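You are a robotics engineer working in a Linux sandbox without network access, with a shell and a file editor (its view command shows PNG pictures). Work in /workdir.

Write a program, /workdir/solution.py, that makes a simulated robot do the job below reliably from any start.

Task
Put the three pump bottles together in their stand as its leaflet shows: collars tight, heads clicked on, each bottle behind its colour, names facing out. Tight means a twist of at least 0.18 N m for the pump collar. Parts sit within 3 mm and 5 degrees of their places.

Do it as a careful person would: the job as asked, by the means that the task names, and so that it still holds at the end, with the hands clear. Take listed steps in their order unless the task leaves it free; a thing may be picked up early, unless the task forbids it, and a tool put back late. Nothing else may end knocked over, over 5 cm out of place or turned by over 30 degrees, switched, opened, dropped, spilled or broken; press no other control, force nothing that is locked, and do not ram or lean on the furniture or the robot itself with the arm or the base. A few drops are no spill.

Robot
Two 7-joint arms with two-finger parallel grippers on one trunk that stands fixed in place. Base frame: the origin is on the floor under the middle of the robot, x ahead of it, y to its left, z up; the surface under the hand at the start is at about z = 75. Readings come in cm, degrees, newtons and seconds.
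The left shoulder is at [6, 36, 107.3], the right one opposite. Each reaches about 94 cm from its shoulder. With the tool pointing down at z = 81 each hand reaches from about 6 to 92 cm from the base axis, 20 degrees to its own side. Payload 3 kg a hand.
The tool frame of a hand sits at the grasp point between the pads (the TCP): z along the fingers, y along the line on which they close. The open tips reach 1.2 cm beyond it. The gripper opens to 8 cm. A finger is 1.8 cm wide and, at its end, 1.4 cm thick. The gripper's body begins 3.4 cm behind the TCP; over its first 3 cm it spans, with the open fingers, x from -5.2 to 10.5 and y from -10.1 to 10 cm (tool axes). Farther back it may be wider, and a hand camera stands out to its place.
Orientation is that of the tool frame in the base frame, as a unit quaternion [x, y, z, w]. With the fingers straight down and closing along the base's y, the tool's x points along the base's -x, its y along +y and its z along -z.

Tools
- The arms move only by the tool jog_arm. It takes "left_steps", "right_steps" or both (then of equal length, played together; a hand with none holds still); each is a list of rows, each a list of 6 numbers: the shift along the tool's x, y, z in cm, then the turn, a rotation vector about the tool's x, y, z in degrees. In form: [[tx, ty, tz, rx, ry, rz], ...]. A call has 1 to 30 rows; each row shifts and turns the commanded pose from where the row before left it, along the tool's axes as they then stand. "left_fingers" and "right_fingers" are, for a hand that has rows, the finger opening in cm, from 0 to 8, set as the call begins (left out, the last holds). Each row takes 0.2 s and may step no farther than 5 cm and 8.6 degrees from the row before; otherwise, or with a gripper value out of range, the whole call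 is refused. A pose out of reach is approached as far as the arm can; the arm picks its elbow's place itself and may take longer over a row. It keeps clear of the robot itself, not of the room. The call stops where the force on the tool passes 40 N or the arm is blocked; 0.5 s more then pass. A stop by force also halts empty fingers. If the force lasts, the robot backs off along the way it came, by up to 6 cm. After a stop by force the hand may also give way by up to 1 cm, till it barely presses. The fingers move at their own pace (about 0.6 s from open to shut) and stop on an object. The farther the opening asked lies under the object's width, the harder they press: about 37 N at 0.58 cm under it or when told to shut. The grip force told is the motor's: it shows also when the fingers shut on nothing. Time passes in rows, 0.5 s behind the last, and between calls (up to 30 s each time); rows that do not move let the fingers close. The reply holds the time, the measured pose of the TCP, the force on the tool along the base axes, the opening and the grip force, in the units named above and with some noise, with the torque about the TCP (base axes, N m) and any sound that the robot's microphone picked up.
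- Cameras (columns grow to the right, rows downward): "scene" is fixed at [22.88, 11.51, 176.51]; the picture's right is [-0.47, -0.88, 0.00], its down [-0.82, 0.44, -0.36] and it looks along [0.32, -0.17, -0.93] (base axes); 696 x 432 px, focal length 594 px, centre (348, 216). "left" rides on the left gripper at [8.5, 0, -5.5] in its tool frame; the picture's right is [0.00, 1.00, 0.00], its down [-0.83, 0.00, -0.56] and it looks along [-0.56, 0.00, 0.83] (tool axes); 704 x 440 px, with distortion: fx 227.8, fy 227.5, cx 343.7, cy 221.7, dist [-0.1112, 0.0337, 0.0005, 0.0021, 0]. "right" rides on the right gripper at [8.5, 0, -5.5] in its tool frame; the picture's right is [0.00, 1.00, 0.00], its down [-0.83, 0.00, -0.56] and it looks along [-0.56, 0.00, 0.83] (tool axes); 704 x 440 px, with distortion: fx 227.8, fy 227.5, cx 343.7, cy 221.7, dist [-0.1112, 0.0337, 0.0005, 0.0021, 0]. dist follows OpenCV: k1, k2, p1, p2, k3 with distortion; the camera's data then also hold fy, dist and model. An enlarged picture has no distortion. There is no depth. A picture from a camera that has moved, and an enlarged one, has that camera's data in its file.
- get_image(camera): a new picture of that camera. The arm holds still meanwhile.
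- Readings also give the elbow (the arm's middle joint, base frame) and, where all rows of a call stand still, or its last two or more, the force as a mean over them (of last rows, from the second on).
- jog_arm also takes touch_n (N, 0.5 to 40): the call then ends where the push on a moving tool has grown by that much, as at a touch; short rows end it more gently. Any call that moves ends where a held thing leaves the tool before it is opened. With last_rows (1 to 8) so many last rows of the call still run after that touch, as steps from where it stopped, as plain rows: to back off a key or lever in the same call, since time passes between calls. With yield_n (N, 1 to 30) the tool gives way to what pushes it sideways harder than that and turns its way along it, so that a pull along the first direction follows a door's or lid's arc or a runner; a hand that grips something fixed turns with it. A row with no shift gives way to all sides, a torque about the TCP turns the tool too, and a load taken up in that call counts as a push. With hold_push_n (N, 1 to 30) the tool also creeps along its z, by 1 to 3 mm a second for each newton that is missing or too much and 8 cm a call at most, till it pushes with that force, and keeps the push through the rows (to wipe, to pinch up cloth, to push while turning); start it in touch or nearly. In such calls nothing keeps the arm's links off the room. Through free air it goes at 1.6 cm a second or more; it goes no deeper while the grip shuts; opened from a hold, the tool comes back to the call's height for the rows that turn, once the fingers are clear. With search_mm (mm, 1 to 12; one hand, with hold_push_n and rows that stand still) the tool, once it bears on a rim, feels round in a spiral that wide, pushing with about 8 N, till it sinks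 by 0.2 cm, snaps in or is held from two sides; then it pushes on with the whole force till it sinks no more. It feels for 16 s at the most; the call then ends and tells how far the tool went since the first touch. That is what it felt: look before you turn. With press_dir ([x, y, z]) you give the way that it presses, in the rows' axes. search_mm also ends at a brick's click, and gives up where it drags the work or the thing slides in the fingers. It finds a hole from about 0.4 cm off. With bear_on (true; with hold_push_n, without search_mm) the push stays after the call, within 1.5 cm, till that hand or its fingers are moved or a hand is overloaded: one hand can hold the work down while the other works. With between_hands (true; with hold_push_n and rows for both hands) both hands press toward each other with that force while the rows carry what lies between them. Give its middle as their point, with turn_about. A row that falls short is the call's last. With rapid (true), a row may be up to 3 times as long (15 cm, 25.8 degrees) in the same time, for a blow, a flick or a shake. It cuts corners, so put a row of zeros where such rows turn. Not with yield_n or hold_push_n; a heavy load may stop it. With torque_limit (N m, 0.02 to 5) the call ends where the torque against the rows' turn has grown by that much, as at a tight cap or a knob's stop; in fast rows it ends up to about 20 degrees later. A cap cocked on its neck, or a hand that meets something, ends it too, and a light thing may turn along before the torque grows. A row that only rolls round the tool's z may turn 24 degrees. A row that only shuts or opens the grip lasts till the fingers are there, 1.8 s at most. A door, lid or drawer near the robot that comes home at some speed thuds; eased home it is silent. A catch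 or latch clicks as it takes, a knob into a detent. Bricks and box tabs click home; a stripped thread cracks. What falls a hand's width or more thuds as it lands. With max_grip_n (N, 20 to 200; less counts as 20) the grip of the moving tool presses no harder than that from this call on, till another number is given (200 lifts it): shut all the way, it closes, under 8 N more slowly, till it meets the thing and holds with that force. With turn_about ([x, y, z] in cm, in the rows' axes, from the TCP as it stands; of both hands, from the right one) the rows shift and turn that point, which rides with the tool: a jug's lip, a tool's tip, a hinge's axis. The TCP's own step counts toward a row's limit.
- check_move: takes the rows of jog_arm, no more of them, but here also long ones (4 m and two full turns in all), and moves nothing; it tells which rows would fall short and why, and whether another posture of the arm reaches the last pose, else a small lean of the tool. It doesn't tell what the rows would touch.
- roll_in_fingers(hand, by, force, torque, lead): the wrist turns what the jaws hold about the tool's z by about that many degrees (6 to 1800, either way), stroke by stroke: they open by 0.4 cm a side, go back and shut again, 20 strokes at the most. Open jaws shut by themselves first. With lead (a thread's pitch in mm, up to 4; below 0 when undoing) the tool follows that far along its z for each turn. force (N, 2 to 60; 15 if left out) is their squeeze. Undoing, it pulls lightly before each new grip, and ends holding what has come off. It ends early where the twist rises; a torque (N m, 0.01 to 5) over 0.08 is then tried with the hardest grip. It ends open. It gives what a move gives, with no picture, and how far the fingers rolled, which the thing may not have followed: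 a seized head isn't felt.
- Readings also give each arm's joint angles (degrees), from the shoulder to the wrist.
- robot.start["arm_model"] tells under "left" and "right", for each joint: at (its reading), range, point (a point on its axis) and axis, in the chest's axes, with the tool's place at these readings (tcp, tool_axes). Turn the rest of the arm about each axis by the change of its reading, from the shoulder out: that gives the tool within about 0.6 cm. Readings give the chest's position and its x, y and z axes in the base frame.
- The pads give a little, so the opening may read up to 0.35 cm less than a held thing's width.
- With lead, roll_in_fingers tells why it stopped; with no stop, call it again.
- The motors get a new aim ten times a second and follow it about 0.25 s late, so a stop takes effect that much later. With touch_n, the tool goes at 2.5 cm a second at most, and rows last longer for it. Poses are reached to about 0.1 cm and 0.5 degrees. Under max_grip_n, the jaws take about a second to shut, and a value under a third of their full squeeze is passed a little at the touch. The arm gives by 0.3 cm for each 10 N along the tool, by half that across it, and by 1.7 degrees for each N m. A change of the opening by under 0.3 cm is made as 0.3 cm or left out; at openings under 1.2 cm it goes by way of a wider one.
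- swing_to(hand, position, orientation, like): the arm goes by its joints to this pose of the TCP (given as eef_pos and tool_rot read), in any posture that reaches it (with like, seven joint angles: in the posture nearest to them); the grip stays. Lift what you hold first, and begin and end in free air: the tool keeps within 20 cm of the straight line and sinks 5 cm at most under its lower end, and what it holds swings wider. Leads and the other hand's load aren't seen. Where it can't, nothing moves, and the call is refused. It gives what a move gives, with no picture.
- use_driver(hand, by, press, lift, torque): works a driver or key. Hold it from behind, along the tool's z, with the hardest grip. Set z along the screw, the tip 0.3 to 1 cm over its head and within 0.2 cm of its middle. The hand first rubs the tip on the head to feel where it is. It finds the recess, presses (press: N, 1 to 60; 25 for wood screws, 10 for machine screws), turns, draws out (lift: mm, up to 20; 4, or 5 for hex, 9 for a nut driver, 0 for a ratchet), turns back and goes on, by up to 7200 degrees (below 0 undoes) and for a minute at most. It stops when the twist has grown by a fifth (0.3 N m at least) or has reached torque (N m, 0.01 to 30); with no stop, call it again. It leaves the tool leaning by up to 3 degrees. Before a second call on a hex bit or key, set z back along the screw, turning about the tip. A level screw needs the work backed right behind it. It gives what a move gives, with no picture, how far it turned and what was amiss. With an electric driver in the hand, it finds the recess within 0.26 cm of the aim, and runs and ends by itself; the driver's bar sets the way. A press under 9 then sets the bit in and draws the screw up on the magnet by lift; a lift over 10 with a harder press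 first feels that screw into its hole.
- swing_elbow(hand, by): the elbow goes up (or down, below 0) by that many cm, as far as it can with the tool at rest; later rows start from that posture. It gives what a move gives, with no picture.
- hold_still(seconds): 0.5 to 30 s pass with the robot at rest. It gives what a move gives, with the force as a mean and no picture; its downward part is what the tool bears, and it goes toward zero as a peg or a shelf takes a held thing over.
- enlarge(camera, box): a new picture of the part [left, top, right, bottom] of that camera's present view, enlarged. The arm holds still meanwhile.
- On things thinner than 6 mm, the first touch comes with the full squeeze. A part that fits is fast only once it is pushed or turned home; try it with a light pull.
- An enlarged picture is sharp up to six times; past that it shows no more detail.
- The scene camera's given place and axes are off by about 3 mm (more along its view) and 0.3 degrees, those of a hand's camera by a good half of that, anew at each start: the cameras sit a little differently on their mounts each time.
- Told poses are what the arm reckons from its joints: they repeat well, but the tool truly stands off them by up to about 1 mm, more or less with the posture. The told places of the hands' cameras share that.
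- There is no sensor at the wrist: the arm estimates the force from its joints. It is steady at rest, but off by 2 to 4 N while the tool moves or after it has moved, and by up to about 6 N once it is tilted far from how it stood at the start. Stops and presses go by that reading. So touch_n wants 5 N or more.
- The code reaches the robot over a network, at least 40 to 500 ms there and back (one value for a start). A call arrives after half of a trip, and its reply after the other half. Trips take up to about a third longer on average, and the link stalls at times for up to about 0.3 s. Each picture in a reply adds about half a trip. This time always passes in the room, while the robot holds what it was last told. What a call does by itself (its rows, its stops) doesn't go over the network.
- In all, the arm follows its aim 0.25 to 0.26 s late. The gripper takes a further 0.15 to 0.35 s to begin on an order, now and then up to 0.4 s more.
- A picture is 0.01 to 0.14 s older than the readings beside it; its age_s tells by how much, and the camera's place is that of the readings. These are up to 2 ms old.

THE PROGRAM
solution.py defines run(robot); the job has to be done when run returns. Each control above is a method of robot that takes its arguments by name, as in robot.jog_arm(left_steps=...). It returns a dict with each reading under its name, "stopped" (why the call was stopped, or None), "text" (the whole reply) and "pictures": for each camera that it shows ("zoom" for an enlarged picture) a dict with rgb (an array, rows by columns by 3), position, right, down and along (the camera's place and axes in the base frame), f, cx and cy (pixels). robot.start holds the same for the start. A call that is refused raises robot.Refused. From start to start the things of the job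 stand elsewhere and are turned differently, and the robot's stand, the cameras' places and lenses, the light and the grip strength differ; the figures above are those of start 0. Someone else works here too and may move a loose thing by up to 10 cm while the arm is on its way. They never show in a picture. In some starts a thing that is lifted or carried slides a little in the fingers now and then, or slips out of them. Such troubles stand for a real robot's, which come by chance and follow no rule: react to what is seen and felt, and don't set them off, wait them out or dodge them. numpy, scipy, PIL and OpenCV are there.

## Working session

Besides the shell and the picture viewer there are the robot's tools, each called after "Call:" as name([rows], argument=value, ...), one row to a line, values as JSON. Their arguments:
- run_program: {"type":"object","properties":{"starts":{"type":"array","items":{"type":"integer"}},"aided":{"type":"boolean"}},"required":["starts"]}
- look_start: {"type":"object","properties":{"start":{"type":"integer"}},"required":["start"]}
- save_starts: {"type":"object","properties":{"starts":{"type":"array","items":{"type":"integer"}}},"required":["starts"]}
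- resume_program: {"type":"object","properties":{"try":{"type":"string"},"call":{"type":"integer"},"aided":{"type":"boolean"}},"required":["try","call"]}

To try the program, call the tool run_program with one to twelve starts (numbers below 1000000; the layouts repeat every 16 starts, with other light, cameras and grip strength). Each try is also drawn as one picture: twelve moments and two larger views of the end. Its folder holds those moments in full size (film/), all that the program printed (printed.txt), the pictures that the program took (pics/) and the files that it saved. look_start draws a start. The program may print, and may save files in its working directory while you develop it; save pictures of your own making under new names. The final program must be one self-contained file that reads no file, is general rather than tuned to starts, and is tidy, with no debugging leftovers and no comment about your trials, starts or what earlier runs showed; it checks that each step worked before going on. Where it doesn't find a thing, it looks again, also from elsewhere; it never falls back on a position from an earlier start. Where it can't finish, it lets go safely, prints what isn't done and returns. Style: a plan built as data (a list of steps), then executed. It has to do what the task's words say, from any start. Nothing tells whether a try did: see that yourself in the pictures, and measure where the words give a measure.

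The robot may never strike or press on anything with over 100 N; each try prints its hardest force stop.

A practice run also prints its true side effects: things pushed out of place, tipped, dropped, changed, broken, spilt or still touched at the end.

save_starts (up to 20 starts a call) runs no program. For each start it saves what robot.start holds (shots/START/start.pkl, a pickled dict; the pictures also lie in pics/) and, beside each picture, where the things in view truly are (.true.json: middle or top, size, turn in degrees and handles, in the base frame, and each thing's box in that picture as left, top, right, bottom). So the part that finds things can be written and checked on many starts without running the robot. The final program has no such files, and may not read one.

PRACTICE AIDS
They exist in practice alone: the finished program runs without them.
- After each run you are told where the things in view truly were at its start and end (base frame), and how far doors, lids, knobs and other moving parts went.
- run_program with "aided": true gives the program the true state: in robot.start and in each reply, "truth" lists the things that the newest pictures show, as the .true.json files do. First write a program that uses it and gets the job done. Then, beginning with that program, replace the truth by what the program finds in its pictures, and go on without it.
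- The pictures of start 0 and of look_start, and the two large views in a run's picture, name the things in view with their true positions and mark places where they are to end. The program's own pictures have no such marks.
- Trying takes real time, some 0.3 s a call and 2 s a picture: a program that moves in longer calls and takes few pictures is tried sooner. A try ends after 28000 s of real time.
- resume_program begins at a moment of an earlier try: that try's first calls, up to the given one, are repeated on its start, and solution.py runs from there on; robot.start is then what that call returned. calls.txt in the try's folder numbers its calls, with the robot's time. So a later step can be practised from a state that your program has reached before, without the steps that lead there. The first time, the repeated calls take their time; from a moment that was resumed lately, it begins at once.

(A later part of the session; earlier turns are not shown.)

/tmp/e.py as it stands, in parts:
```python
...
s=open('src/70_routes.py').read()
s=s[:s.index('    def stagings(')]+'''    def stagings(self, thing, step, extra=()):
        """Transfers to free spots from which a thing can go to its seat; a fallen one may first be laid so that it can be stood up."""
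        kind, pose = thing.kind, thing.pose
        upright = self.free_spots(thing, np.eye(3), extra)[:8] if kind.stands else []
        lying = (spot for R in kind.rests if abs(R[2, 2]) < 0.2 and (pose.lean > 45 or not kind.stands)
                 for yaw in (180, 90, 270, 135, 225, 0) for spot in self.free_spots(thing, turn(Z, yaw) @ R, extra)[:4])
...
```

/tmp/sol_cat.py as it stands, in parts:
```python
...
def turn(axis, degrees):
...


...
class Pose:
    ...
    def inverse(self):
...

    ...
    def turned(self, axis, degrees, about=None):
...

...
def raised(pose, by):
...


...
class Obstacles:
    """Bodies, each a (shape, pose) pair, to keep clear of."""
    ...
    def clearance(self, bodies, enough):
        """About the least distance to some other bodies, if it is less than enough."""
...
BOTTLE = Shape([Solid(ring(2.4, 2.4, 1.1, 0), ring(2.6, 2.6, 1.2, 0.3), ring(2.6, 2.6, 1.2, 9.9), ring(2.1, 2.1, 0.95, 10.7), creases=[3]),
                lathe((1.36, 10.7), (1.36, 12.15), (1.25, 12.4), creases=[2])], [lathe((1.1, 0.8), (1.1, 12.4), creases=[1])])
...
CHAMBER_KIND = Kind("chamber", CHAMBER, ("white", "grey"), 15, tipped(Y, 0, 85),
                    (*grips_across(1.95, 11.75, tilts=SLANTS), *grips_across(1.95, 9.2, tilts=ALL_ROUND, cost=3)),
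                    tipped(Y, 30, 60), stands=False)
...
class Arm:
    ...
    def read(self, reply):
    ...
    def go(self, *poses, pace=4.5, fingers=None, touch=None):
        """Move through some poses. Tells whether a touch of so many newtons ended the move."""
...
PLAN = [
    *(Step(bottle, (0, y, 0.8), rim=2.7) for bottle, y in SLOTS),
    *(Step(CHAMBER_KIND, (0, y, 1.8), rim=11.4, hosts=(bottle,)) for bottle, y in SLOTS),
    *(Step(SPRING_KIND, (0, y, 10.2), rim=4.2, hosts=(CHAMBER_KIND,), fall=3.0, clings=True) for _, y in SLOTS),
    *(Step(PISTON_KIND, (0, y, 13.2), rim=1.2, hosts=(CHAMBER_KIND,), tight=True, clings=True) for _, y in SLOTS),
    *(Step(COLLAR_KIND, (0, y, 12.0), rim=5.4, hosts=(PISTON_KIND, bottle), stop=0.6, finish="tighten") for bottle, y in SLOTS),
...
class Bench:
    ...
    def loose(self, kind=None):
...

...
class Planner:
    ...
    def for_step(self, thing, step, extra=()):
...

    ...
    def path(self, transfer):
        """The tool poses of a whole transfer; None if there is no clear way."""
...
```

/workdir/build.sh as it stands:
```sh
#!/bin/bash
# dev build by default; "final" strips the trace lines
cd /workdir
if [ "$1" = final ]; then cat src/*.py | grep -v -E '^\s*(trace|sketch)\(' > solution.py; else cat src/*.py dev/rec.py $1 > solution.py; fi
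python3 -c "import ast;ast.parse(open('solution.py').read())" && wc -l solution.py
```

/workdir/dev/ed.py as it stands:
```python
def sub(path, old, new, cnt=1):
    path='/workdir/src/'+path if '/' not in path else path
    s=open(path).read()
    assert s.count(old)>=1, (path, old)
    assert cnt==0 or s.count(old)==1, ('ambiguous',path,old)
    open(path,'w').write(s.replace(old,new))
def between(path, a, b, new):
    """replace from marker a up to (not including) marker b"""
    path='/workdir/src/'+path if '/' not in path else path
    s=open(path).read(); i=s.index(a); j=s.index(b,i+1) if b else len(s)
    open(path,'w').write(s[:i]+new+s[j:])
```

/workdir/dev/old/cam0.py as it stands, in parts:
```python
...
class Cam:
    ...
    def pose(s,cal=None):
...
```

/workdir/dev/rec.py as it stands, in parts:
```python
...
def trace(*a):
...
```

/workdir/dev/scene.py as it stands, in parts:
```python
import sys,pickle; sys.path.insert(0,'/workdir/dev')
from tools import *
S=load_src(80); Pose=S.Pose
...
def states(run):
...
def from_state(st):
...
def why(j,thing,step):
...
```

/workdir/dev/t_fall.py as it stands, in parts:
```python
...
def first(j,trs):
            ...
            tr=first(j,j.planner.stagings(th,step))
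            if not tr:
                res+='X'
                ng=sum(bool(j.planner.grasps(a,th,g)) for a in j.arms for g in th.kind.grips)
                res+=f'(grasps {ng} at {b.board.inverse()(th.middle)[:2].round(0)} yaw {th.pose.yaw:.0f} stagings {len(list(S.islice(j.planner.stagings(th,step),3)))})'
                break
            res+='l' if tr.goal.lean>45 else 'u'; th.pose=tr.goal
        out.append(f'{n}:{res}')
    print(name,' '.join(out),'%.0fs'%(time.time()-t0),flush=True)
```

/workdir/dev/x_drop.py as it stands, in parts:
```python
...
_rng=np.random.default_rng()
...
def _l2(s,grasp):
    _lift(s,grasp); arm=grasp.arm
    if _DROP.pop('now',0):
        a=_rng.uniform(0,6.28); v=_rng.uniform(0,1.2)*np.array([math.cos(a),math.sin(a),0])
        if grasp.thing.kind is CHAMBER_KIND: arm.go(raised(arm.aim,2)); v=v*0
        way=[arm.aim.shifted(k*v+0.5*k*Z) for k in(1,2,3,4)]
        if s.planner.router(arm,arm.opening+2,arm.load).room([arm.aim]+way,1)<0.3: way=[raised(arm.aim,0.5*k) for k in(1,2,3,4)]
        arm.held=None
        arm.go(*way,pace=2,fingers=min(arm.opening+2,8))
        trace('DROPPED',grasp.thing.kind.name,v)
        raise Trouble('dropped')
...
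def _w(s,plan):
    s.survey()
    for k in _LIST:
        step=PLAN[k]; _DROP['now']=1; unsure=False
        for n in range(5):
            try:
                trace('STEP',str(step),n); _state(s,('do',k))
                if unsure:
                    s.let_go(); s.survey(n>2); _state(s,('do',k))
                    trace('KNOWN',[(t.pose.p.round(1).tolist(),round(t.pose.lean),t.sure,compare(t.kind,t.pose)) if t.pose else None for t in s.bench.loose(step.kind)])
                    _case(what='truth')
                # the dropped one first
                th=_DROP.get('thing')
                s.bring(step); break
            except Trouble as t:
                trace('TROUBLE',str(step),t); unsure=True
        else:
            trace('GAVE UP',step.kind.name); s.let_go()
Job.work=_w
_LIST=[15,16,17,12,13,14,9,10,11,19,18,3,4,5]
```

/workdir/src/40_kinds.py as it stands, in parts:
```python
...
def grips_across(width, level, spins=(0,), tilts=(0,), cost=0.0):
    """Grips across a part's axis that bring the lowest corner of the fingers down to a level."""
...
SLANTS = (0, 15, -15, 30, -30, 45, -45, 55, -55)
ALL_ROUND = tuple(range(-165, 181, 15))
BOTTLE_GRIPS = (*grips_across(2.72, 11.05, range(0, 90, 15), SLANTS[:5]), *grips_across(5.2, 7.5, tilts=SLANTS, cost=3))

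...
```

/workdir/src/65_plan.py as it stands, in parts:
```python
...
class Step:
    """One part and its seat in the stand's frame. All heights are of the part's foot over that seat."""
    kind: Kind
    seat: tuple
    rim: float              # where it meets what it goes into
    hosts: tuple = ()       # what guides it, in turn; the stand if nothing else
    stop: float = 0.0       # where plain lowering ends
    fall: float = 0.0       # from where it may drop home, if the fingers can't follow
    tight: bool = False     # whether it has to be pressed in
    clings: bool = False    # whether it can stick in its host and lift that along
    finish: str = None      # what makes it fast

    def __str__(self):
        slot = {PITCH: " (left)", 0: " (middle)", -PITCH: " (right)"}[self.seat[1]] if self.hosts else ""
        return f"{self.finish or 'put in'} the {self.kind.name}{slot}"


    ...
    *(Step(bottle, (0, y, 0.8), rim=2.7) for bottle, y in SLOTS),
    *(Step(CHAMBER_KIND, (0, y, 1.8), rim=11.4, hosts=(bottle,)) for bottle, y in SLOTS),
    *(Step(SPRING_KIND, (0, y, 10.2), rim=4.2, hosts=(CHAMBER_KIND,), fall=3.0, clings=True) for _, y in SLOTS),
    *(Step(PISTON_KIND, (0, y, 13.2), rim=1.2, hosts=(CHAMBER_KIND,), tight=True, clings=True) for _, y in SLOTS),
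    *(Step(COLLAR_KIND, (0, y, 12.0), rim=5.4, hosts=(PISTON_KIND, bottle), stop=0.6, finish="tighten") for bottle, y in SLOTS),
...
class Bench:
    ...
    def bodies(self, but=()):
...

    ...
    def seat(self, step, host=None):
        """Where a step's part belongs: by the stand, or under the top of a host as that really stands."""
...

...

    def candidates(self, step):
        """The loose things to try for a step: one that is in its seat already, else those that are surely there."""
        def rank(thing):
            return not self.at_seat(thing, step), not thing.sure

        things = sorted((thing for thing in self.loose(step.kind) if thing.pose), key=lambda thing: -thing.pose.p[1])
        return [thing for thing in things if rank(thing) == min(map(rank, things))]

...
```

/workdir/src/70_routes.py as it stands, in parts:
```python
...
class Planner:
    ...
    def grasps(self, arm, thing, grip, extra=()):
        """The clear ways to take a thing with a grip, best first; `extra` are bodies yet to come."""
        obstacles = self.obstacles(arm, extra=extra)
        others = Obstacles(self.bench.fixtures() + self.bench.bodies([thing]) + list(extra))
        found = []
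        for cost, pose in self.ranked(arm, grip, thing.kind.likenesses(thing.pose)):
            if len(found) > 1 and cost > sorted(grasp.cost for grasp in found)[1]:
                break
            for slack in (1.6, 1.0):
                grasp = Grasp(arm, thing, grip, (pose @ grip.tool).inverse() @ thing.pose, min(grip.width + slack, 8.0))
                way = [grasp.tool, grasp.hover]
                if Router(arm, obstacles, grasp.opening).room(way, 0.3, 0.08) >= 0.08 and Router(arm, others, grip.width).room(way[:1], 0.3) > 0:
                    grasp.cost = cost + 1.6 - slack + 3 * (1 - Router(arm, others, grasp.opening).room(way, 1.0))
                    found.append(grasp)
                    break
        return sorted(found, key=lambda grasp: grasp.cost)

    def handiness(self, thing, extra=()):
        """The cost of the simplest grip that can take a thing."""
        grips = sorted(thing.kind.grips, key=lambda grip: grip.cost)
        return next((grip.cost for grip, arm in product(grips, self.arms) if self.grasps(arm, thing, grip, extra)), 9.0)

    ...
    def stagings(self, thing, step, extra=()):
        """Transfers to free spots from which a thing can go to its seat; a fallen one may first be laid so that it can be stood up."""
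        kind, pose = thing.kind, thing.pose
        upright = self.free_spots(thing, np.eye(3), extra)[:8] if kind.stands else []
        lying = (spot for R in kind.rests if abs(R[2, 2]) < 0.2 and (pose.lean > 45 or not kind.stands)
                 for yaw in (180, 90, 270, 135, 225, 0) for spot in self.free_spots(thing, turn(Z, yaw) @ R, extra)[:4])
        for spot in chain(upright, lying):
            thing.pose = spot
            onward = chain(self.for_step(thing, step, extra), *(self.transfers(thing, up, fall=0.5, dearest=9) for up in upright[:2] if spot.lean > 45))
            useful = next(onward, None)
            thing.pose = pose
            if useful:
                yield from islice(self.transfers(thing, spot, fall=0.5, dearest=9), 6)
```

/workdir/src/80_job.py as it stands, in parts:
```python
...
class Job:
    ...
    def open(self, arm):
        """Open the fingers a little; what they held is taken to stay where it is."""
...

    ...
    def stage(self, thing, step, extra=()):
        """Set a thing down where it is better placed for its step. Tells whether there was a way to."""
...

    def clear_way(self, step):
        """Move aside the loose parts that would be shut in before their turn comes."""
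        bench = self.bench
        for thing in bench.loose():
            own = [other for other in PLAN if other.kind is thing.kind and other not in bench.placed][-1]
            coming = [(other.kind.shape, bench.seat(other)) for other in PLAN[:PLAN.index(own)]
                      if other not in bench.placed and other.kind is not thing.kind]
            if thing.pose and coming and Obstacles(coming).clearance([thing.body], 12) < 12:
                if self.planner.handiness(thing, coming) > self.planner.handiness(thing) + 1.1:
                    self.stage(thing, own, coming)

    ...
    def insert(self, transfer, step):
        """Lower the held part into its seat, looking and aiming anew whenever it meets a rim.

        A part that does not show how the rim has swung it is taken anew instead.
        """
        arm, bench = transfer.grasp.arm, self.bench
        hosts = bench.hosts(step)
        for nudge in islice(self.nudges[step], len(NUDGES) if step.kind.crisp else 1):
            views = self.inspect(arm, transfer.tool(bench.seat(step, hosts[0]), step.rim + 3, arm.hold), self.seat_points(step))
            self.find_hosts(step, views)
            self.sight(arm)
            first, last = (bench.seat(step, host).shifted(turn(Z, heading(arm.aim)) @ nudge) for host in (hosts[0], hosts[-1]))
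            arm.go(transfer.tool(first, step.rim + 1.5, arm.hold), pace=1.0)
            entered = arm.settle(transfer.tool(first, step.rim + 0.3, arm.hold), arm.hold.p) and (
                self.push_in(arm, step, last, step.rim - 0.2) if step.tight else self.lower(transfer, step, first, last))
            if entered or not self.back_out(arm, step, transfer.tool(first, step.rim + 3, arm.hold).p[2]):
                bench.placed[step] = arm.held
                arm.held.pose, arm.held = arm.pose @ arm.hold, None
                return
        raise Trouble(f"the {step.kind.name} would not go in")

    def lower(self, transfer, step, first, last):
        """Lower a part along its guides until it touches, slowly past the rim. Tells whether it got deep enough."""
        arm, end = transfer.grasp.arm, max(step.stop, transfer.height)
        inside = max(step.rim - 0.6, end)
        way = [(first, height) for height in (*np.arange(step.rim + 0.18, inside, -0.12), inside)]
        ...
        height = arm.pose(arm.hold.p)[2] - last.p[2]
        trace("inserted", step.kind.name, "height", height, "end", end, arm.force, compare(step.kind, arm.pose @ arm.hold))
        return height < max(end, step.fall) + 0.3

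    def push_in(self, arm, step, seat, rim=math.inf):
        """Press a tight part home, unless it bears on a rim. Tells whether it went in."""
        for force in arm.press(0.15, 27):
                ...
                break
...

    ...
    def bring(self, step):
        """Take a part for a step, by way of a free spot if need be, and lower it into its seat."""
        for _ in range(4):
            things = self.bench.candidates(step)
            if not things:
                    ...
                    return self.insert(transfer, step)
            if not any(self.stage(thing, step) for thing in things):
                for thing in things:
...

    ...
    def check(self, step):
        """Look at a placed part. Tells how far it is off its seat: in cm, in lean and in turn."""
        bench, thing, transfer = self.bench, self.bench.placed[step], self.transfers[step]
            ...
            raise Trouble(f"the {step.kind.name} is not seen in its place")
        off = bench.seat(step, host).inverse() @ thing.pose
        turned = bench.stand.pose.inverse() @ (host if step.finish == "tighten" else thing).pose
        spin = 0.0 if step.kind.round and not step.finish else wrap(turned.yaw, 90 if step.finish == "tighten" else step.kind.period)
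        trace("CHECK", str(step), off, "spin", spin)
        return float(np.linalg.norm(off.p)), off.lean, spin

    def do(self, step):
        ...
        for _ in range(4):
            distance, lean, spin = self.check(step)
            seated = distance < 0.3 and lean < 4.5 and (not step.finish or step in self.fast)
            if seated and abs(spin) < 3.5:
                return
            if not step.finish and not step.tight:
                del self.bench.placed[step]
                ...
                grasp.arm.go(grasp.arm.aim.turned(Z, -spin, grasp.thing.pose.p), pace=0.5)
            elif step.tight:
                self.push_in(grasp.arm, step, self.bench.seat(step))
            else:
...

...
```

```bash
cd /workdir; grep -E "CHECK click" -B2 runs/028_start113/log.txt runs/028_start127/log.txt -h | cut -c1-150 | grep -v "^--" | head -44; grep -h -A30 "inserted head" runs/028_start113/log.txt | grep -E "press|inserted" | tail -24 | cut -c1-110; grep -h "inserted head" -A40 runs/028*/log.txt | grep -c "True$"; grep -h "inserted head" runs/028*/log.txt | wc -l
```

```text
[919 p146 1614s] relocated collar <[73.64 -1.52 88.01] yaw 0.1 lean 0.3> moved [-0.01 -0.01  0.01] 0.30 0.84 
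[919 p146 1614s] relocated head <[73.77 -1.48 92.54] yaw 0.1 lean 1.7> moved [0.12 0.04 0.18] 1.05 0.88 
[919 p146 1614s] CHECK click on the head (left) <[0.12 0.03 0.18] yaw 0.1 lean 1.2> spin 0.07
[979 p154 1705s] relocated collar <[73.64 -8.95 87.87] yaw 0.1 lean 0.4> moved [ 0.03 -0.01 -0.03] 0.30 0.85 
[979 p154 1705s] relocated head <[73.67 -8.97 92.48] yaw -0.5 lean 1.0> moved [ 0.02 -0.01  0.26] 1.05 0.90 
[979 p154 1705s] CHECK click on the head (middle) <[ 0.02 -0.01  0.26] yaw -0.6 lean 0.5> spin -0.57
[1038 p162 1792s] relocated collar <[ 73.59 -16.35  87.82] yaw 0.1 lean 0.2> moved [ 0.04 -0.02 -0.21] 0.30 0.88 
[1038 p162 1792s] relocated head <[ 73.56 -16.34  92.55] yaw -0.2 lean 1.1> moved [-0.02  0.02  0.38] 1.05 0.85 
[1038 p162 1792s] CHECK click on the head (right) <[-0.01  0.01  0.38] yaw -0.3 lean 0.8> spin -0.29
[1079 p166 1854s] relocated collar <[ 73.68 -16.33  87.74] yaw 0.1 lean 0.2> moved [ 0.09  0.02 -0.08] 0.30 0.86 
[1079 p166 1854s] relocated head <[ 73.65 -16.36  92.41] yaw 0.1 lean 0.7> moved [-0.04 -0.01  0.32] 1.05 0.86 
[1079 p166 1854s] CHECK click on the head (right) <[-0.04 -0.02  0.32] yaw 0.0 lean 0.5> spin 0.01
[1123 p170 1920s] relocated collar <[ 73.73 -16.36  87.73] yaw 0.1 lean 0.2> moved [ 0.05 -0.03 -0.  ] 0.30 0.87 
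[1123 p170 1920s] relocated head <[ 73.72 -16.39  92.4 ] yaw 0.3 lean 0.4> moved [-0.01 -0.02  0.31] 1.05 0.83 
[1123 p170 1920s] CHECK click on the head (right) <[-0.01 -0.02  0.31] yaw 0.3 lean 0.5> spin 0.29
[1164 p174 1981s] relocated collar <[ 73.7  -16.41  87.79] yaw 0.1 lean 0.1> moved [-0.04 -0.05  0.06] 0.30 0.87 
[1164 p174 1981s] relocated head <[ 73.69 -16.41  92.44] yaw 0.3 lean 0.2> moved [-0.   -0.01  0.29] 1.05 0.85 
[1164 p174 1981s] CHECK click on the head (right) <[-0.   -0.01  0.29] yaw 0.3 lean 0.7> spin 0.27
[911 p146 1259s] relocated collar <[58.59  3.3  87.86] yaw 0.1 lean 0.3> moved [ 0.05 -0.02 -0.32] 0.30 0.89 
[911 p146 1259s] relocated head <[58.59  3.34 92.45] yaw 0.3 lean 0.7> moved [-0.01  0.04  0.24] 1.05 0.91 
[911 p146 1259s] CHECK click on the head (left) <[-0.01  0.04  0.24] yaw 0.2 lean 0.4> spin 0.16
[970 p154 1332s] relocated collar <[58.57 -4.03 87.89] yaw 0.1 lean 0.1> moved [-0.17 -0.03 -0.21] 0.30 0.86 
[970 p154 1332s] relocated head <[58.56 -4.03 92.59] yaw 0.3 lean 0.4> moved [-0.01  0.    0.35] 1.05 0.92 
[970 p154 1332s] CHECK click on the head (middle) <[-0.01  0.    0.35] yaw 0.2 lean 0.2> spin 0.16
[1015 p158 1392s] relocated collar <[58.6  -4.02 87.85] yaw 0.1 lean 0.2> moved [ 0.02  0.01 -0.05] 0.30 0.88 
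[1015 p158 1392s] relocated head <[58.63 -4.02 92.48] yaw 0.2 lean 0.3> moved [0.04 0.01 0.28] 1.05 0.90 
[1015 p158 1392s] CHECK click on the head (middle) <[0.04 0.01 0.28] yaw 0.1 lean 0.2> spin 0.08
[1100 p169 1501s] relocated collar <[ 58.6  -11.44  87.87] yaw 0.1 lean 0.5> moved [ 0.11  0.02 -0.32] 0.30 0.92 
[1100 p169 1501s] relocated head <[ 58.61 -11.44  92.51] yaw 0.2 lean 0.3> moved [-0.01  0.01  0.3 ] 1.05 0.88 
[1100 p169 1501s] CHECK click on the head (right) <[-0.01  0.01  0.3 ] yaw 0.1 lean 0.3> spin 0.13
[965 p152 1687s] press [73.66 -8.98 95.01] [-0.9  1.3 14.7] False
[966 p152 1689s] press [73.61 -8.97 94.98] [ 1.  1. 15.] False
[967 p152 1690s] press [73.65 -8.96 94.95] [-0.2  0.7 16.8] False
[968 p152 1692s] press [73.64 -8.97 94.93] [ 0.   1.  18.3] False
[969 p152 1694s] press [73.6  -8.97 94.65] [ 0.9  1.4 16.8] True
[1013 p160 1756s] inserted head height 1.00 end 1.00 [1.3 0.7 3.6] 
[1014 p160 1758s] press [ 73.63 -16.32  95.44] [1.3 0.6 5.5] False
[1015 p160 1760s] press [ 73.67 -16.31  95.38] [1.  0.7 6.9] False
[1016 p160 1761s] press [ 73.68 -16.3   95.3 ] [0.8 0.8 8.4] False
[1017 p160 1763s] press [ 73.69 -16.3   95.28] [0.6 0.6 9.1] False
[1018 p160 1764s] press [ 73.66 -16.33  95.22] [1.7 1.5 9.8] False
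[1019 p160 1766s] press [ 73.7  -16.31  95.15] [ 0.6  0.9 11. ] False
[1020 p160 1768s] press [ 73.67 -16.33  95.13] [ 1.   1.6 11.5] False
[1021 p160 1769s] press [ 73.59 -16.3   95.07] [ 1.8  0.5 12.4] False
[1022 p160 1771s] press [ 73.6  -16.31  95.05] [ 1.3  1.2 14.5] False
[1023 p160 1772s] press [ 73.68 -16.28  94.99] [-0.2  0.4 15.8] False
[1024 p160 1774s] press [ 73.65 -16.3   94.96] [ 0.7  1.8 16.3] False
[1025 p160 1775s] press [ 73.67 -16.29  94.95] [ 0.1  1.6 17.7] False
[1026 p160 1777s] press [ 73.68 -16.31  94.92] [ 1.5  2.2 19.2] False
[1027 p160 1779s] press [ 73.68 -16.32  94.89] [ 0.8  2.4 21. ] False
[1028 p160 1780s] press [ 73.65 -16.33  94.64] [ 1.9  2.1 18.1] True
[1051 p164 1813s] press [ 73.51 -16.35  94.66] [1.3 1.6 1.8] False
[1052 p164 1814s] press [ 73.52 -16.35  94.65] [1.2 1.7 3.6] False
[1053 p164 1816s] press [ 73.54 -16.33  94.64] [1.  1.6 5.3] False
30
30
```

```bash
cd /workdir; grep -n -B32 -A22 "1.08\] yaw" runs/028_start120/log.txt | grep -v -E "route|settled" | cut -c1-130 | awk 'NR>4' | head -48; grep -n -B3 -A12 "neither hand" runs/028_start115/log.txt | cut -c1-150 | tail -4; grep -A3 "STEP click on the head (right)" runs/028_start115/log.txt | cut -c1-150; grep -E "transfer head" runs/028_start115/log.txt | cut -c1-150
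```

```text
273-[555 p106 646s] relocated chamber <[68.8  -9.09 78.01] yaw -0.2 lean 0.1> moved [ 0.1  -0.05 -0.01] 0 0.88 
274-[555 p106 646s] relocated piston <[68.72 -9.12 89.46] yaw -0.2 lean 0.2> moved [-0.1  -0.03  0.05] 1.20 0.96 
275-[555 p106 646s] CHECK put in the piston (middle) <[-0.1  -0.03  0.05] yaw 0.0 lean 0.6> spin 0.00
276-[555 p106 646s] STEP put in the piston (right)
277-[556 p106 646s] transfer piston <[47.08  1.07 76.25] yaw 0.0 lean 0.0> right cost 0.00 open 2.40 height 0.00
280-[565 p108 655s] relocated piston <[47.06  1.1  76.23] yaw -0.0 lean 0.2> moved [-0.02  0.03 -0.02] 0 0.95 
282-[573 p108 665s] gripped piston 0.71 [-3.6  0.1 -0.8]
285-[584 p112 674s] hold piston kept [-0.06 -0.   -0.01] 1.06 slid [-0.06  0.   -0.04] 2.20 [0.9  0.92] 
286-[584 p112 674s] relocated chamber <[ 68.65 -16.41  77.92] yaw -0.2 lean 0.1> moved [ 0.03  0.01 -0.06] 0 0.93 
288-[591 p112 682s] press [ 68.62 -16.38  94.36] [-1.4  0.9 -0.6] False
289-[592 p112 683s] press [ 68.63 -16.38  94.25] [-1.7  0.5 -0.1] False
290-[593 p112 684s] press [ 68.62 -16.39  94.08] [-1.   0.6 -1. ] False
291-[594 p112 686s] press [ 68.62 -16.38  94.08] [-1.1  0.6  1.5] False
292-[595 p112 687s] press [ 68.63 -16.38  94.08] [-2.   0.1  4.9] False
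293-[595 p112 687s] inserted piston height 1.01 force 6.40 
294-[598 p113 689s] back_out 0.56 0.95
297-[608 p115 699s] relocated chamber <[ 68.61 -16.35  77.98] yaw -0.2 lean 0.3> moved [-0.04  0.06  0.06] 0 0.85 
298-[608 p115 699s] relocated piston <[ 68.53 -16.39  90.46] yaw -0.2 lean 0.4> moved [-0.12  0.01  1.08] 1.20 0.93 
299:[608 p115 699s] CHECK put in the piston (right) <[-0.1   0.02  1.08] yaw -0.0 lean 1.1> spin 0.00
302-[615 p117 704s] relocated piston <[ 68.79 -16.37  89.46] yaw -0.2 lean 0.6> moved [ 0.27  0.02 -1.  ] 0 0.69 
303-[615 p117 704s] relocated piston <[ 68.68 -16.36  90.34] yaw -0.2 lean 0.8> moved [ 0.15  0.03 -0.12] 0.30 0.97 
305-[620 p117 711s] gripped piston 0.71 [-1.1 -0.2  0.7]
306-[621 p117 712s] press [ 68.65 -16.39  94.07] [-1.1 -0.4  2.9] False
307-[622 p117 714s] press [ 68.64 -16.41  93.98] [-1.6 -0.7  5.5] False
308-[623 p117 715s] press [ 68.66 -16.4   93.85] [-1.5 -1.1  5.3] False
309-[624 p117 716s] press [ 68.65 -16.4   93.79] [-1.3 -0.9  7.1] False
310-[625 p117 717s] press [ 68.69 -16.38  93.79] [-1.9 -1.   8.8] False
311-[626 p117 719s] press [ 68.64 -16.39  93.68] [-1.2 -1.3 10.6] False
312-[627 p117 720s] press [ 68.62 -16.38  93.58] [-1.1 -0.7 10.3] False
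313-[628 p117 721s] press [ 68.67 -16.36  93.46] [-3.  -1.3 11.8] False
314-[629 p117 722s] press [ 68.64 -16.37  93.43] [-1.3 -0.2 13.2] False
315-[630 p117 724s] press [ 68.64 -16.39  93.33] [-1.1  0.  13.2] False
316-[631 p117 725s] press [ 68.64 -16.42  93.15] [-0.9  0.4 13.5] False
317-[631 p117 725s] inserted piston height 0.03 force 12.80 
320-[641 p119 733s] relocated chamber <[ 68.62 -16.42  78.  ] yaw -0.2 lean 0.2> moved [ 0.02 -0.06  0.01] 0 0.92 
321-[641 p119 733s] relocated piston <[ 68.68 -16.39  89.37] yaw -0.2 lean 0.8> moved [ 0.01  0.03 -0.02] 1.20 0.95 
515-[1030 p181 1322s] route left [[60.0, 23.0, 104.2]] 0
516-[1032 p182 1324s] route left [[50.5, 33.0, 104.2]] 0
517-[1034 p183 1327s] found stand [(0.35, [63.7, -4.0, 76.4], 1), (0.14, [63.8, 2.8, 76.3], 1)]
518-[1034 p183 1327s] found head [(0.66, [47.4, -38.0, 76.2], 0), (0.17, [47.4, -36.9, 77.5], 90)]
[1016 p175 1304s] STEP click on the head (right)
[1016 p175 1304s] TROUBLE click on the head (right) neither hand can take the head
[1016 p175 1304s] STEP click on the head (right)
[1016 p175 1304s] route right [[63.7, -4.0, 99.3], [60.0, -9.0, 104.2]] 0
[1019 p176 1309s] route right [[50.5, -17.0, 104.2]] 0
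[1021 p177 1311s] route right [[60.0, -31.0, 104.2]] 0
[901 p159 1180s] transfer head <[ 48.51 -21.46  76.36] yaw 0.2 lean 0.0> left cost 0.00 open 4.20 height 0.00
[960 p167 1246s] transfer head <[ 47.   -29.86  76.31] yaw 94.3 lean 0.0> right cost 0.00 open 4.20 height 0.00
[1036 p183 1335s] transfer head <[ 47.42 -37.96  76.24] yaw 53.1 lean 0.0> right cost 0.00 open 4.20 height 0.00
```

```bash
cd /workdir; cat > /tmp/t5.py <<'EOF'
from scene import *
st=[s for s in states('028_start115') if s['tag'][0]=='trouble' and 'neither' in s['tag'][2]][0]
st=[s for s in states('028_start115') if s['tag']==('do',17)][0]
j=from_state(st); step=S.PLAN[17]
for th in j.bench.loose(step.kind):
    print(th.pose and (th.pose.p,th.pose.yaw,th.pose.lean))
    if th.pose:
        why(j,th,step)
        for tr in S.islice(j.planner.for_step(th,step),4): print(tr.grasp.arm.side,bool(j.planner.path(tr)))
EOF
./py /tmp/t5.py
```

```text
(array([ 48.41 , -38.588,  77.702]), 60.967765690146784, 95.9549236851276)
left cost 0.0 [0.  0.  2.1] picks [] puts [np.float64(0.3)] grasps 0 releases [np.float64(0.0)]
left cost 0.0 [0.  0.  2.1] picks [] puts [np.float64(1.0)] grasps 0 releases [np.float64(0.0)]
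left cost 0.5 [0.  0.  2.1] picks [] puts [np.float64(0.7)] grasps 0 releases [np.float64(0.0)]
left cost 0.5 [0.  0.  2.1] picks [] puts [np.float64(0.4)] grasps 0 releases [np.float64(0.0)]
left cost 0.5 [0.  0.  2.1] picks [] puts [np.float64(1.5)] grasps 0 releases [np.float64(0.0)]
left cost 0.5 [0.  0.  2.1] picks [] puts [np.float64(0.9)] grasps 0 releases [np.float64(0.0)]
right cost 0.0 [0.  0.  2.1] picks [] puts [np.float64(0.0)] grasps 0 releases [np.float64(0.0)]
right cost 0.0 [0.  0.  2.1] picks [] puts [np.float64(1.0)] grasps 0 releases [np.float64(0.0)]
right cost 0.5 [0.  0.  2.1] picks [] puts [np.float64(0.1)] grasps 0 releases [np.float64(0.0)]
right cost 0.5 [0.  0.  2.1] picks [] puts [np.float64(0.1)] grasps 0 releases [np.float64(0.0)]
right cost 0.5 [0.  0.  2.1] picks [] puts [np.float64(0.6)] grasps 0 releases [np.float64(0.0)]
right cost 0.5 [0.  0.  2.1] picks [] puts [np.float64(1.6)] grasps 0 releases [np.float64(0.0)]
```

```bash
cd /workdir; cat > /tmp/e5.py <<'EOF'
import sys; sys.path.insert(0,'/workdir/dev')
from ed import *
sub('src/65_plan.py','''    tight: bool = False     # whether it has to be pressed in
''','''    snug: float = 0.0       # from where it is surely inside, and is pressed on if it sticks
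    tight: bool = False     # whether it has to be pressed right from the rim
''')
sub('src/65_plan.py','''rim=11.4, hosts=(bottle,))''','''rim=11.4, hosts=(bottle,), snug=2.8, clings=True)''')
sub('src/65_plan.py','''hosts=(CHAMBER_KIND,), tight=True, clings=True)''','''hosts=(CHAMBER_KIND,), snug=1.0, tight=True, clings=True)''')
sub('src/80_job.py','''self.push_in(arm, step, last, step.rim - 0.2) if step.tight''','''self.push_in(arm, step, last, step.snug) if step.tight''')
sub('src/80_job.py','''        return height < max(end, step.fall) + 0.3
''','''        return height < max(end, step.fall) + 0.3 or height < step.snug and self.push_in(arm, step, last)
''')
sub('src/80_job.py','''"""Press a tight part home, unless it bears on a rim. Tells whether it went in."""''','''"""Press a part home, unless it bears on a rim. Tells whether it went in."""''')
sub('src/80_job.py','''        """Look at a placed part. Tells how far it is off its seat: in cm, in lean and in turn."""''','''        """Look at a placed part. Tells whether it is right down in its seat, and by how much it is turned."""''')
sub('src/80_job.py','''        off = bench.seat(step, host).inverse() @ thing.pose
''','''        off = min((bench.seat(step, base).inverse() @ thing.pose for base in (host, bench.stand)), key=lambda off: np.linalg.norm(off.p))
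''')
sub('src/80_job.py','''        return float(np.linalg.norm(off.p)), off.lean, spin
''','''        return abs(off.p[2]) < 0.28 and np.linalg.norm(off.p) < 0.45 and off.lean < 4.5, spin
''')
sub('src/80_job.py','''            distance, lean, spin = self.check(step)
            seated = distance < 0.3 and lean < 4.5 and (not step.finish or step in self.fast)
''','''            down, spin = self.check(step)
            seated = down and (not step.finish or step in self.fast)
''')
sub('src/80_job.py','''            if not step.finish and not step.tight:''','''            if not step.finish and not step.snug:''')
sub('src/80_job.py','''            elif step.tight:
''','''            elif step.snug:
''')
EOF
python3 /tmp/e5.py; ./build.sh; sed -n '/def lower/,/def bring/p' src/80_job.py
```

```text
2126 solution.py
    def lower(self, transfer, step, first, last):
        """Lower a part along its guides until it touches, slowly past the rim. Tells whether it got deep enough."""
        arm, end = transfer.grasp.arm, max(step.stop, transfer.height)
        inside = max(step.rim - 0.6, end)
        way = [(first, height) for height in (*np.arange(step.rim + 0.18, inside, -0.12), inside)]
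        way += [(last, max(inside - 0.8, end)), (last, end - (0.0 if transfer.height or step.stop > 0.8 else 0.15))]
        arm.go(*(transfer.tool(seat, height, arm.hold) for seat, height in way), pace=0.4, touch=TOUCH)
        height = arm.pose(arm.hold.p)[2] - last.p[2]
        trace("inserted", step.kind.name, "height", height, "end", end, arm.force, compare(step.kind, arm.pose @ arm.hold))
        return height < max(end, step.fall) + 0.3 or height < step.snug and self.push_in(arm, step, last)

    def push_in(self, arm, step, seat, rim=math.inf):
        """Press a part home, unless it bears on a rim. Tells whether it went in."""
        for force in arm.press(0.15, 27):
            height = arm.pose(arm.hold.p)[2] - seat.p[2]
            if force > 6 and height > rim or force > 12 and height < 0.05:
                break
        trace("inserted", step.kind.name, "height", height, "force", force, compare(step.kind, arm.pose @ arm.hold))
        arm.ease()
        return height < rim

    def back_out(self, arm, step, level):
        """Raise a part off its seat. If it sticks in its host and lifts that along, put both back. Tells whether it came free."""
        host, stuck = self.bench.hosts(step)[0], arm.pose
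        arm.go(at_level(arm.aim, level), pace=0.8)
        if step.clings:
            views = [arm.look_at(margin(self.seat_points(step), 1.5)).behind([(step.kind.shape, arm.pose @ arm.hold)] + self.bench.bodies([host]))]
            stayed, came = (support(host.kind.shape, locate(host.kind.shape, [raised(host.pose, rise)], views, (0.25, 0.25, 0.3), (0.1, 0.1, 0.1, 1, 1, 0)), views)
                            for rise in (0, level - stuck.p[2]))
            trace("back_out", float(stayed), float(came))
            if came > stayed:
                arm.go(stuck, pace=0.3, touch=TOUCH)
                return False
        return True

    def bring(self, step):
```

```bash
cd /workdir; python3 - <<'EOF'
import sys; sys.path.insert(0,'/workdir/dev')
from ed import *
sub('src/65_plan.py','snug=2.8, clings=True)','snug=2.8)')
EOF
./build.sh; cat > dev/ends.py <<'EOF'
"""montage of the last picture that each run took of its finished stand"""
import sys,glob,cv2,numpy as np,re
ims=[]
for d in sorted(glob.glob(f'/workdir/runs/{sys.argv[1]}_*')):
    im=cv2.imread(d+'/film.png'); h,w=im.shape[:2]; im=im[600:,:] if sys.argv[2]=='both' else im[600:,:640] if sys.argv[2]=='l' else im[600:,640:]
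    im=cv2.resize(im,None,fx=0.66,fy=0.66,interpolation=cv2.INTER_AREA); cv2.putText(im,d.split('start')[1],(4,20),0,0.7,(0,255,255),2); ims.append(im)
while len(ims)%3: ims.append(ims[0]*0)
cv2.imwrite('/workdir/v/a.png',np.vstack([np.hstack(ims[i:i+3]) for i in range(0,len(ims),3)]))
EOF
python3 dev/ends.py 028 r; ls runs/028_start112/film runs/028_start112/pics | head -30
```

```text
2126 solution.py
runs/028_start112/film:
00_0s.png
01_61s.png
02_107s.png
03_151s.png
04_238s.png
05_333s.png
06_513s.png
07_715s.png
08_894s.png
09_1062s.png
10_1306s.png
11_1456s.png

runs/028_start112/pics:
000_left.json
000_left.png
000_right.json
000_right.png
000_scene.json
000_scene.png
004_zoom.json
004_zoom.png
005_zoom.json
005_zoom.png
007_zoom.json
007_zoom.png
008_zoom.json
008_zoom.png
012_zoom.json
```

View /workdir/v/a.png

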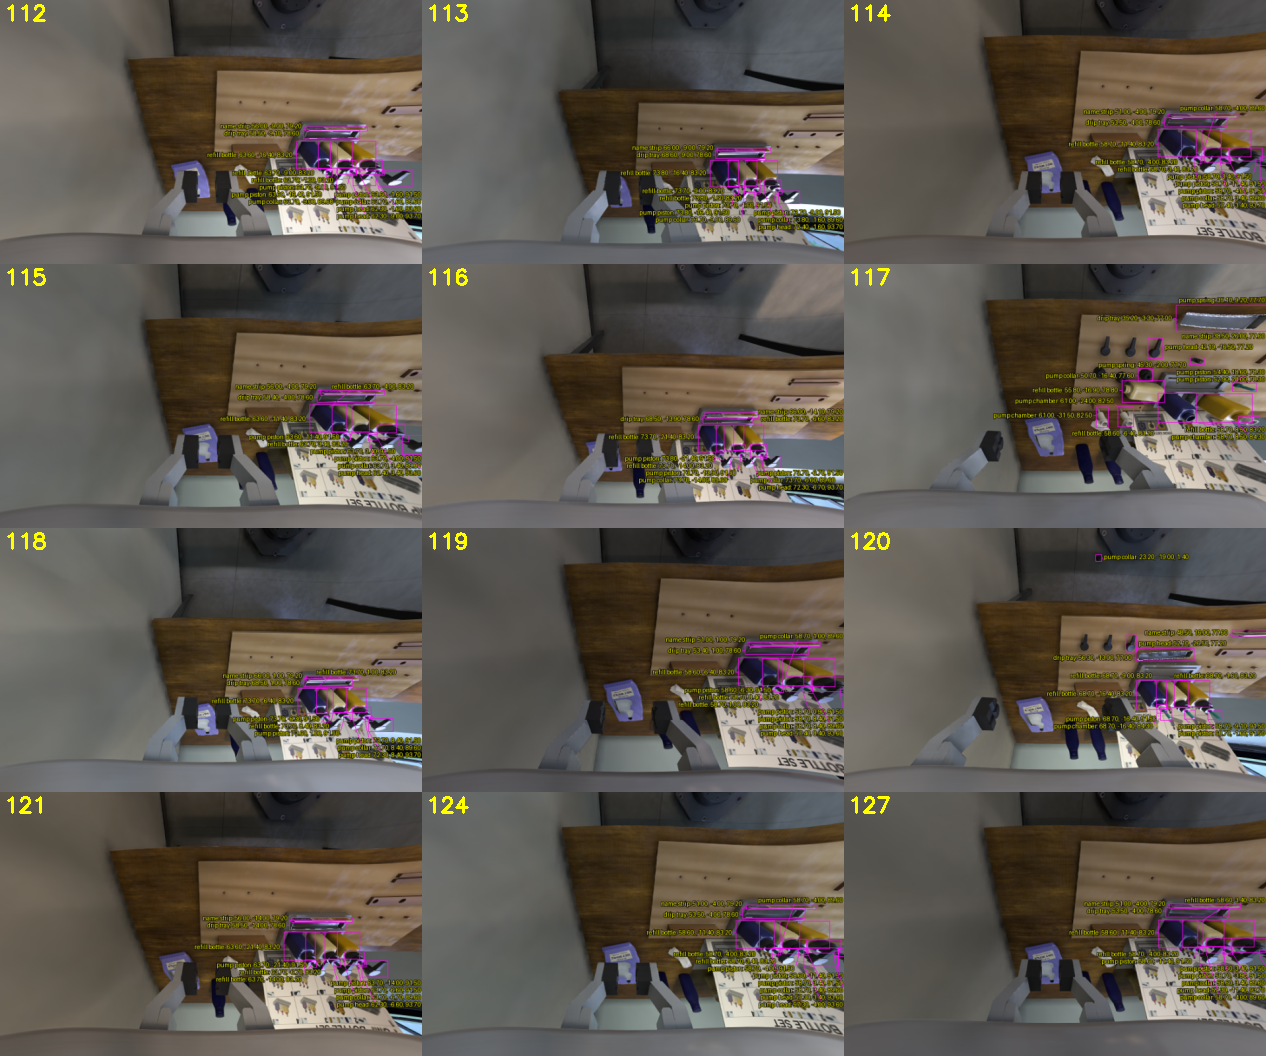

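```bash
cd /workdir; for f in runs/*/log.txt; do grep -E "gripped|left the tool" $f | grep -v TROUBLE | grep -B1 "left the tool" | grep -v "^--" | sed -E 's/stopped in row.*now the//; s/ for .*//; s/\[[0-9]+ p[0-9]+ //' | paste - - | sed "s#^#${f:5:13} #" | cut -c1-150; done; ls runs/*/log.txt | wc -l
```

```text
006_start8/lo l 29.6 go [68.8 -9.  94.5] err [-0.07  0.01 -0.08] rot 0.2 p [68.73 -8.99 94.42] f [ 0.   1.6 -0.4] tq [-0.27, 0.01, -0.05] w 0.0 30.5  
019_start32/l 0s] gripped blue bottle 2.64 [ 0.9 -0.8  1.6]	0s] stop left   [ 66.8   13.24 105.56]
019_start32/l <run_path>.Trouble: the left arm stopped:  measured one	
021_start32/l 909s] gripped piston 0.68 [-0.6 -3.7  2.9]	934s] stop left   [54.44  8.24 90.73]
021_start34/l 176s] gripped blue bottle 2.67 [0.  1.9 0.8]	178s] stop left   [61.01 30.2  91.78]
022_start33/l 150s] gripped cream bottle 2.57 [ 0.2 -2.2  0.4]	152s] stop left   [75.81 16.98 91.19]
024_start65/l 522s] gripped spring 1.15 [ 0.4 -1.4  1.1]	524s] stop left   [62.41 18.37 81.88]
024_start70/l 590s] gripped spring 1.15 [1.2 0.4 0.2]	619s] stop left   [60.48  0.54 88.99]
024_start79/l 1504s] gripped name strip 0.33 [-0.2 -0.1  0.5]	1506s] stop left   [38.5  11.76 82.25]
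025_start84/l 409s] gripped spring 1.15 [-1.2  0.5  1.3]	411s] stop left   [67.56 17.02 85.12]
025_start95/l 1644s] gripped drip tray 0.24 [ 0.3 -0.6 -1.9]	1645s] stop right  [ 43.1  -12.6   81.25]
026_start95/l 179s] gripped blue bottle 2.68 [ 0.7 -0.9  0.4]	181s] stop left   [60.96 30.33 90.93]
028_start114/ 165s] gripped blue bottle 2.65 [ 0.4 -0.6 -0.7]	168s] stop left   [ 61.02  30.25 100.29]
028_start118/ 1246s] gripped collar 3.39 [ 0.6 -0.3  0.7]	1249s] stop right  [ 73.11 -15.86  93.92]
028_start120/ 750s] gripped collar 3.30 [-0.7  1.3 -0.6]	755s] stop right  [ 68.43 -12.56  98.66]
84
```

```bash
cd /workdir; cat > /tmp/e6.py <<'EOF'
import sys; sys.path.insert(0,'/workdir/dev')
from ed import *
s=open('/workdir/src/70_routes.py').read()
s+='''
    def blockers(self, thing, step):
        """The loose things that keep a hand from taking a thing, and the room that this hand needs."""
        others = {other: other.pose for other in self.bench.loose() if other is not thing and other.pose and other.kind.stands}
        for other in others:
            other.pose = None
        transfer = next(chain(self.for_step(thing, step), self.stagings(thing, step)), None)
        for other, pose in others.items():
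            other.pose = pose
        if transfer is None:
            return [], []
        grasp = transfer.grasp
        room = [body for pose in (grasp.tool, grasp.hover) for body in grasp.arm.bodies(pose, grasp.opening)]
        return [other for other in others if Obstacles(room).clearance([other.body], 1) < 0.6], room
'''
open('/workdir/src/70_routes.py','w').write(s)
sub('src/40_kinds.py','''*grips_across(5.2, 7.5, tilts=SLANTS, cost=3))''','''*grips_across(5.2, 7.5, tilts=ALL_ROUND, cost=3))''')
sub('src/65_plan.py','''    def candidates(self, step):''','''    def last_step(self, thing):
        """The last step for which a loose thing may be needed."""
        return [step for step in PLAN if step.kind is thing.kind and step not in self.placed][-1]

    def candidates(self, step):''')
sub('src/80_job.py','''            own = [other for other in PLAN if other.kind is thing.kind and other not in bench.placed][-1]
''','''            own = bench.last_step(thing)
''')
sub('src/80_job.py','''    def clear_way(self, step):''','''    def uncover(self, thing, step):
        """Move aside a loose part that keeps the hands from a thing. Tells whether one was moved."""
        blockers, room = self.planner.blockers(thing, step)
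        trace("blockers", thing.kind.name, [other.kind.name for other in blockers])
        return any(self.stage(other, self.bench.last_step(other), room) for other in blockers)

    def clear_way(self, step):''')
sub('src/80_job.py','''            if not any(self.stage(thing, step) for thing in things):''','''            if not any(remedy(thing, step) for remedy in (self.stage, self.uncover) for thing in things):''')
sub('src/80_job.py','''        for _ in range(4):
            things = self.bench.candidates(step)''','''        for _ in range(6):
            things = self.bench.candidates(step)''')
sub('dev/t_fall.py',"""    for _ in range(4):
            if first""","""    for _ in range(6):
            if first""")
sub('dev/t_fall.py',"""            if not tr:
""","""            if not tr:
                bl,room=j.planner.blockers(th,step); mv=next((t for o in bl if (t:=first(j,j.planner.stagings(o,b.last_step(o),room)))),None)
                if mv: mv.grasp.thing.pose=mv.goal; res+='m'+mv.grasp.thing.kind.name[:2].upper(); continue
""")
sub('dev/t_fall.py',"""        out.append(f'{n}:{res}')""","""        print(name,f'{n}:{res}','%.0fs'%(time.time()-t0),flush=True); t0=time.time()""")
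sub('dev/t_fall.py',"""    print(name,' '.join(out),'%.0fs'%(time.time()-t0),flush=True)""","")
EOF
python3 /tmp/e6.py; ./build.sh; (timeout 1500 ./py dev/t_fall.py 2 8 bottle chamber > /tmp/f1.txt 2>&1 &) ; (timeout 1500 ./py dev/t_fall.py 1 8 spring piston > /tmp/f2.txt 2>&1 &) ; sleep 570; cat /tmp/f1.txt /tmp/f2.txt
```

```text
2150 solution.py
bottle 13:uD 1s
bottle 4:uD 1s
bottle 9:lD 4s
bottle 8:uD 1s
bottle 7:uD 1s
bottle 13:luD 5s
bottle 4:luD 5s
bottle 12:lD 4s
chamber 12:D 0s
chamber 4:D 0s
chamber 1:X(grasps 0 at [ 12. -35.] yaw 42 stagings 0) 67s
chamber 11:X(grasps 0 at [  9. -34.] yaw 106 stagings 0) 97s
chamber 13:D 0s
chamber 10:X(grasps 0 at [ 14. -19.] yaw 88 stagings 0) 124s
chamber 15:D 0s
chamber 7:D 0s
spring 7:lD 16s
spring 8:D 0s
spring 5:lD 14s
spring 15:X(grasps 0 at [-8. 19.] yaw -53 stagings 0) 256s
spring 3:lD 17s
spring 9:X(grasps 0 at [-9. 27.] yaw -114 stagings 0) 248s
```

```bash
cd /workdir; pkill -f t_fall; cat > /tmp/e7.py <<'EOF'
import sys; sys.path.insert(0,'/workdir/dev')
from ed import *
sub('src/70_routes.py','for slack in (1.6, 1.0):','for slack in (1.6, 1.0, 0.6):')
sub('src/70_routes.py','''if self.grasps(arm, thing, grip, extra)), 9.0)''','''if self.grasps(arm, thing, grip, extra)), math.inf)''')
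sub('src/70_routes.py','''        """The cost of the simplest grip that can take a thing."""''','''        """The cost of the simplest grip that can take a thing; infinite if none can."""''')
sub('src/70_routes.py','''        kind, pose = thing.kind, thing.pose
        upright =''','''        kind, pose = thing.kind, thing.pose
        if self.handiness(thing) == math.inf:
            return
        upright =''')
sub('dev/x_drop.py',"""        if grasp.thing.kind is CHAMBER_KIND: arm.go(raised(arm.aim,2)); v=v*0
""","""        arm.go(raised(arm.aim,_rng.uniform(0,9)+(5 if grasp.thing.kind.shape is BOTTLE else 0)))
""")
sub('dev/x_drop.py',"_LIST=[15,16,17,12,13,14,9,10,11,19,18,3,4,5]","_LIST=[3,4,5,6,7,8,9,10,11,0,1,2]")
sub('dev/x_drop.py',"for n in range(5):","for n in range(4):")
EOF
python3 /tmp/e7.py; cat dev/drops.py; ./build.sh dev/x_drop.py
```

```text
import sys,re,glob
for f in sorted(glob.glob(f'/workdir/runs/{sys.argv[1]}*/log.txt')):
    print('==',f.split('/')[3]); out=''
    for l in open(f):
        m=re.match(r'\[(\d+) p(\d+) \S+\] (\S+) (.*)',l)
        if not m: continue
        n,p,w,r=m.groups()
        if w=='DROPPED': print(out); out=f'{n} p{p} {r[:6]}:'
        elif w=='KNOWN': out+=' K['+','.join((f"{a}/{t}{'' if s=='True' else '?'}" if t else f'{a}/-') for a,s,t in re.findall(r"\], (\d+), (?:np\.)?(True|False)_?, '(?:\[vs truth \[[^\]]*\] yaw -?\d+ tilt (\d+)\])?'",r))+(' None'*r.count('None'))+']'
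        elif w=='stage': out+=' stage'+r.split()[-1]
        elif w=='RECOVERED': out+=' OK'
        elif w=='GAVE': out+=' GAVEUP'
        elif w=='TROUBLE' and 'dropped' not in r: out+=f' !({n})'+re.sub(r'^.*?(\)|tray|strip) ','',r)[:42]
    print(out)
2193 solution.py
```

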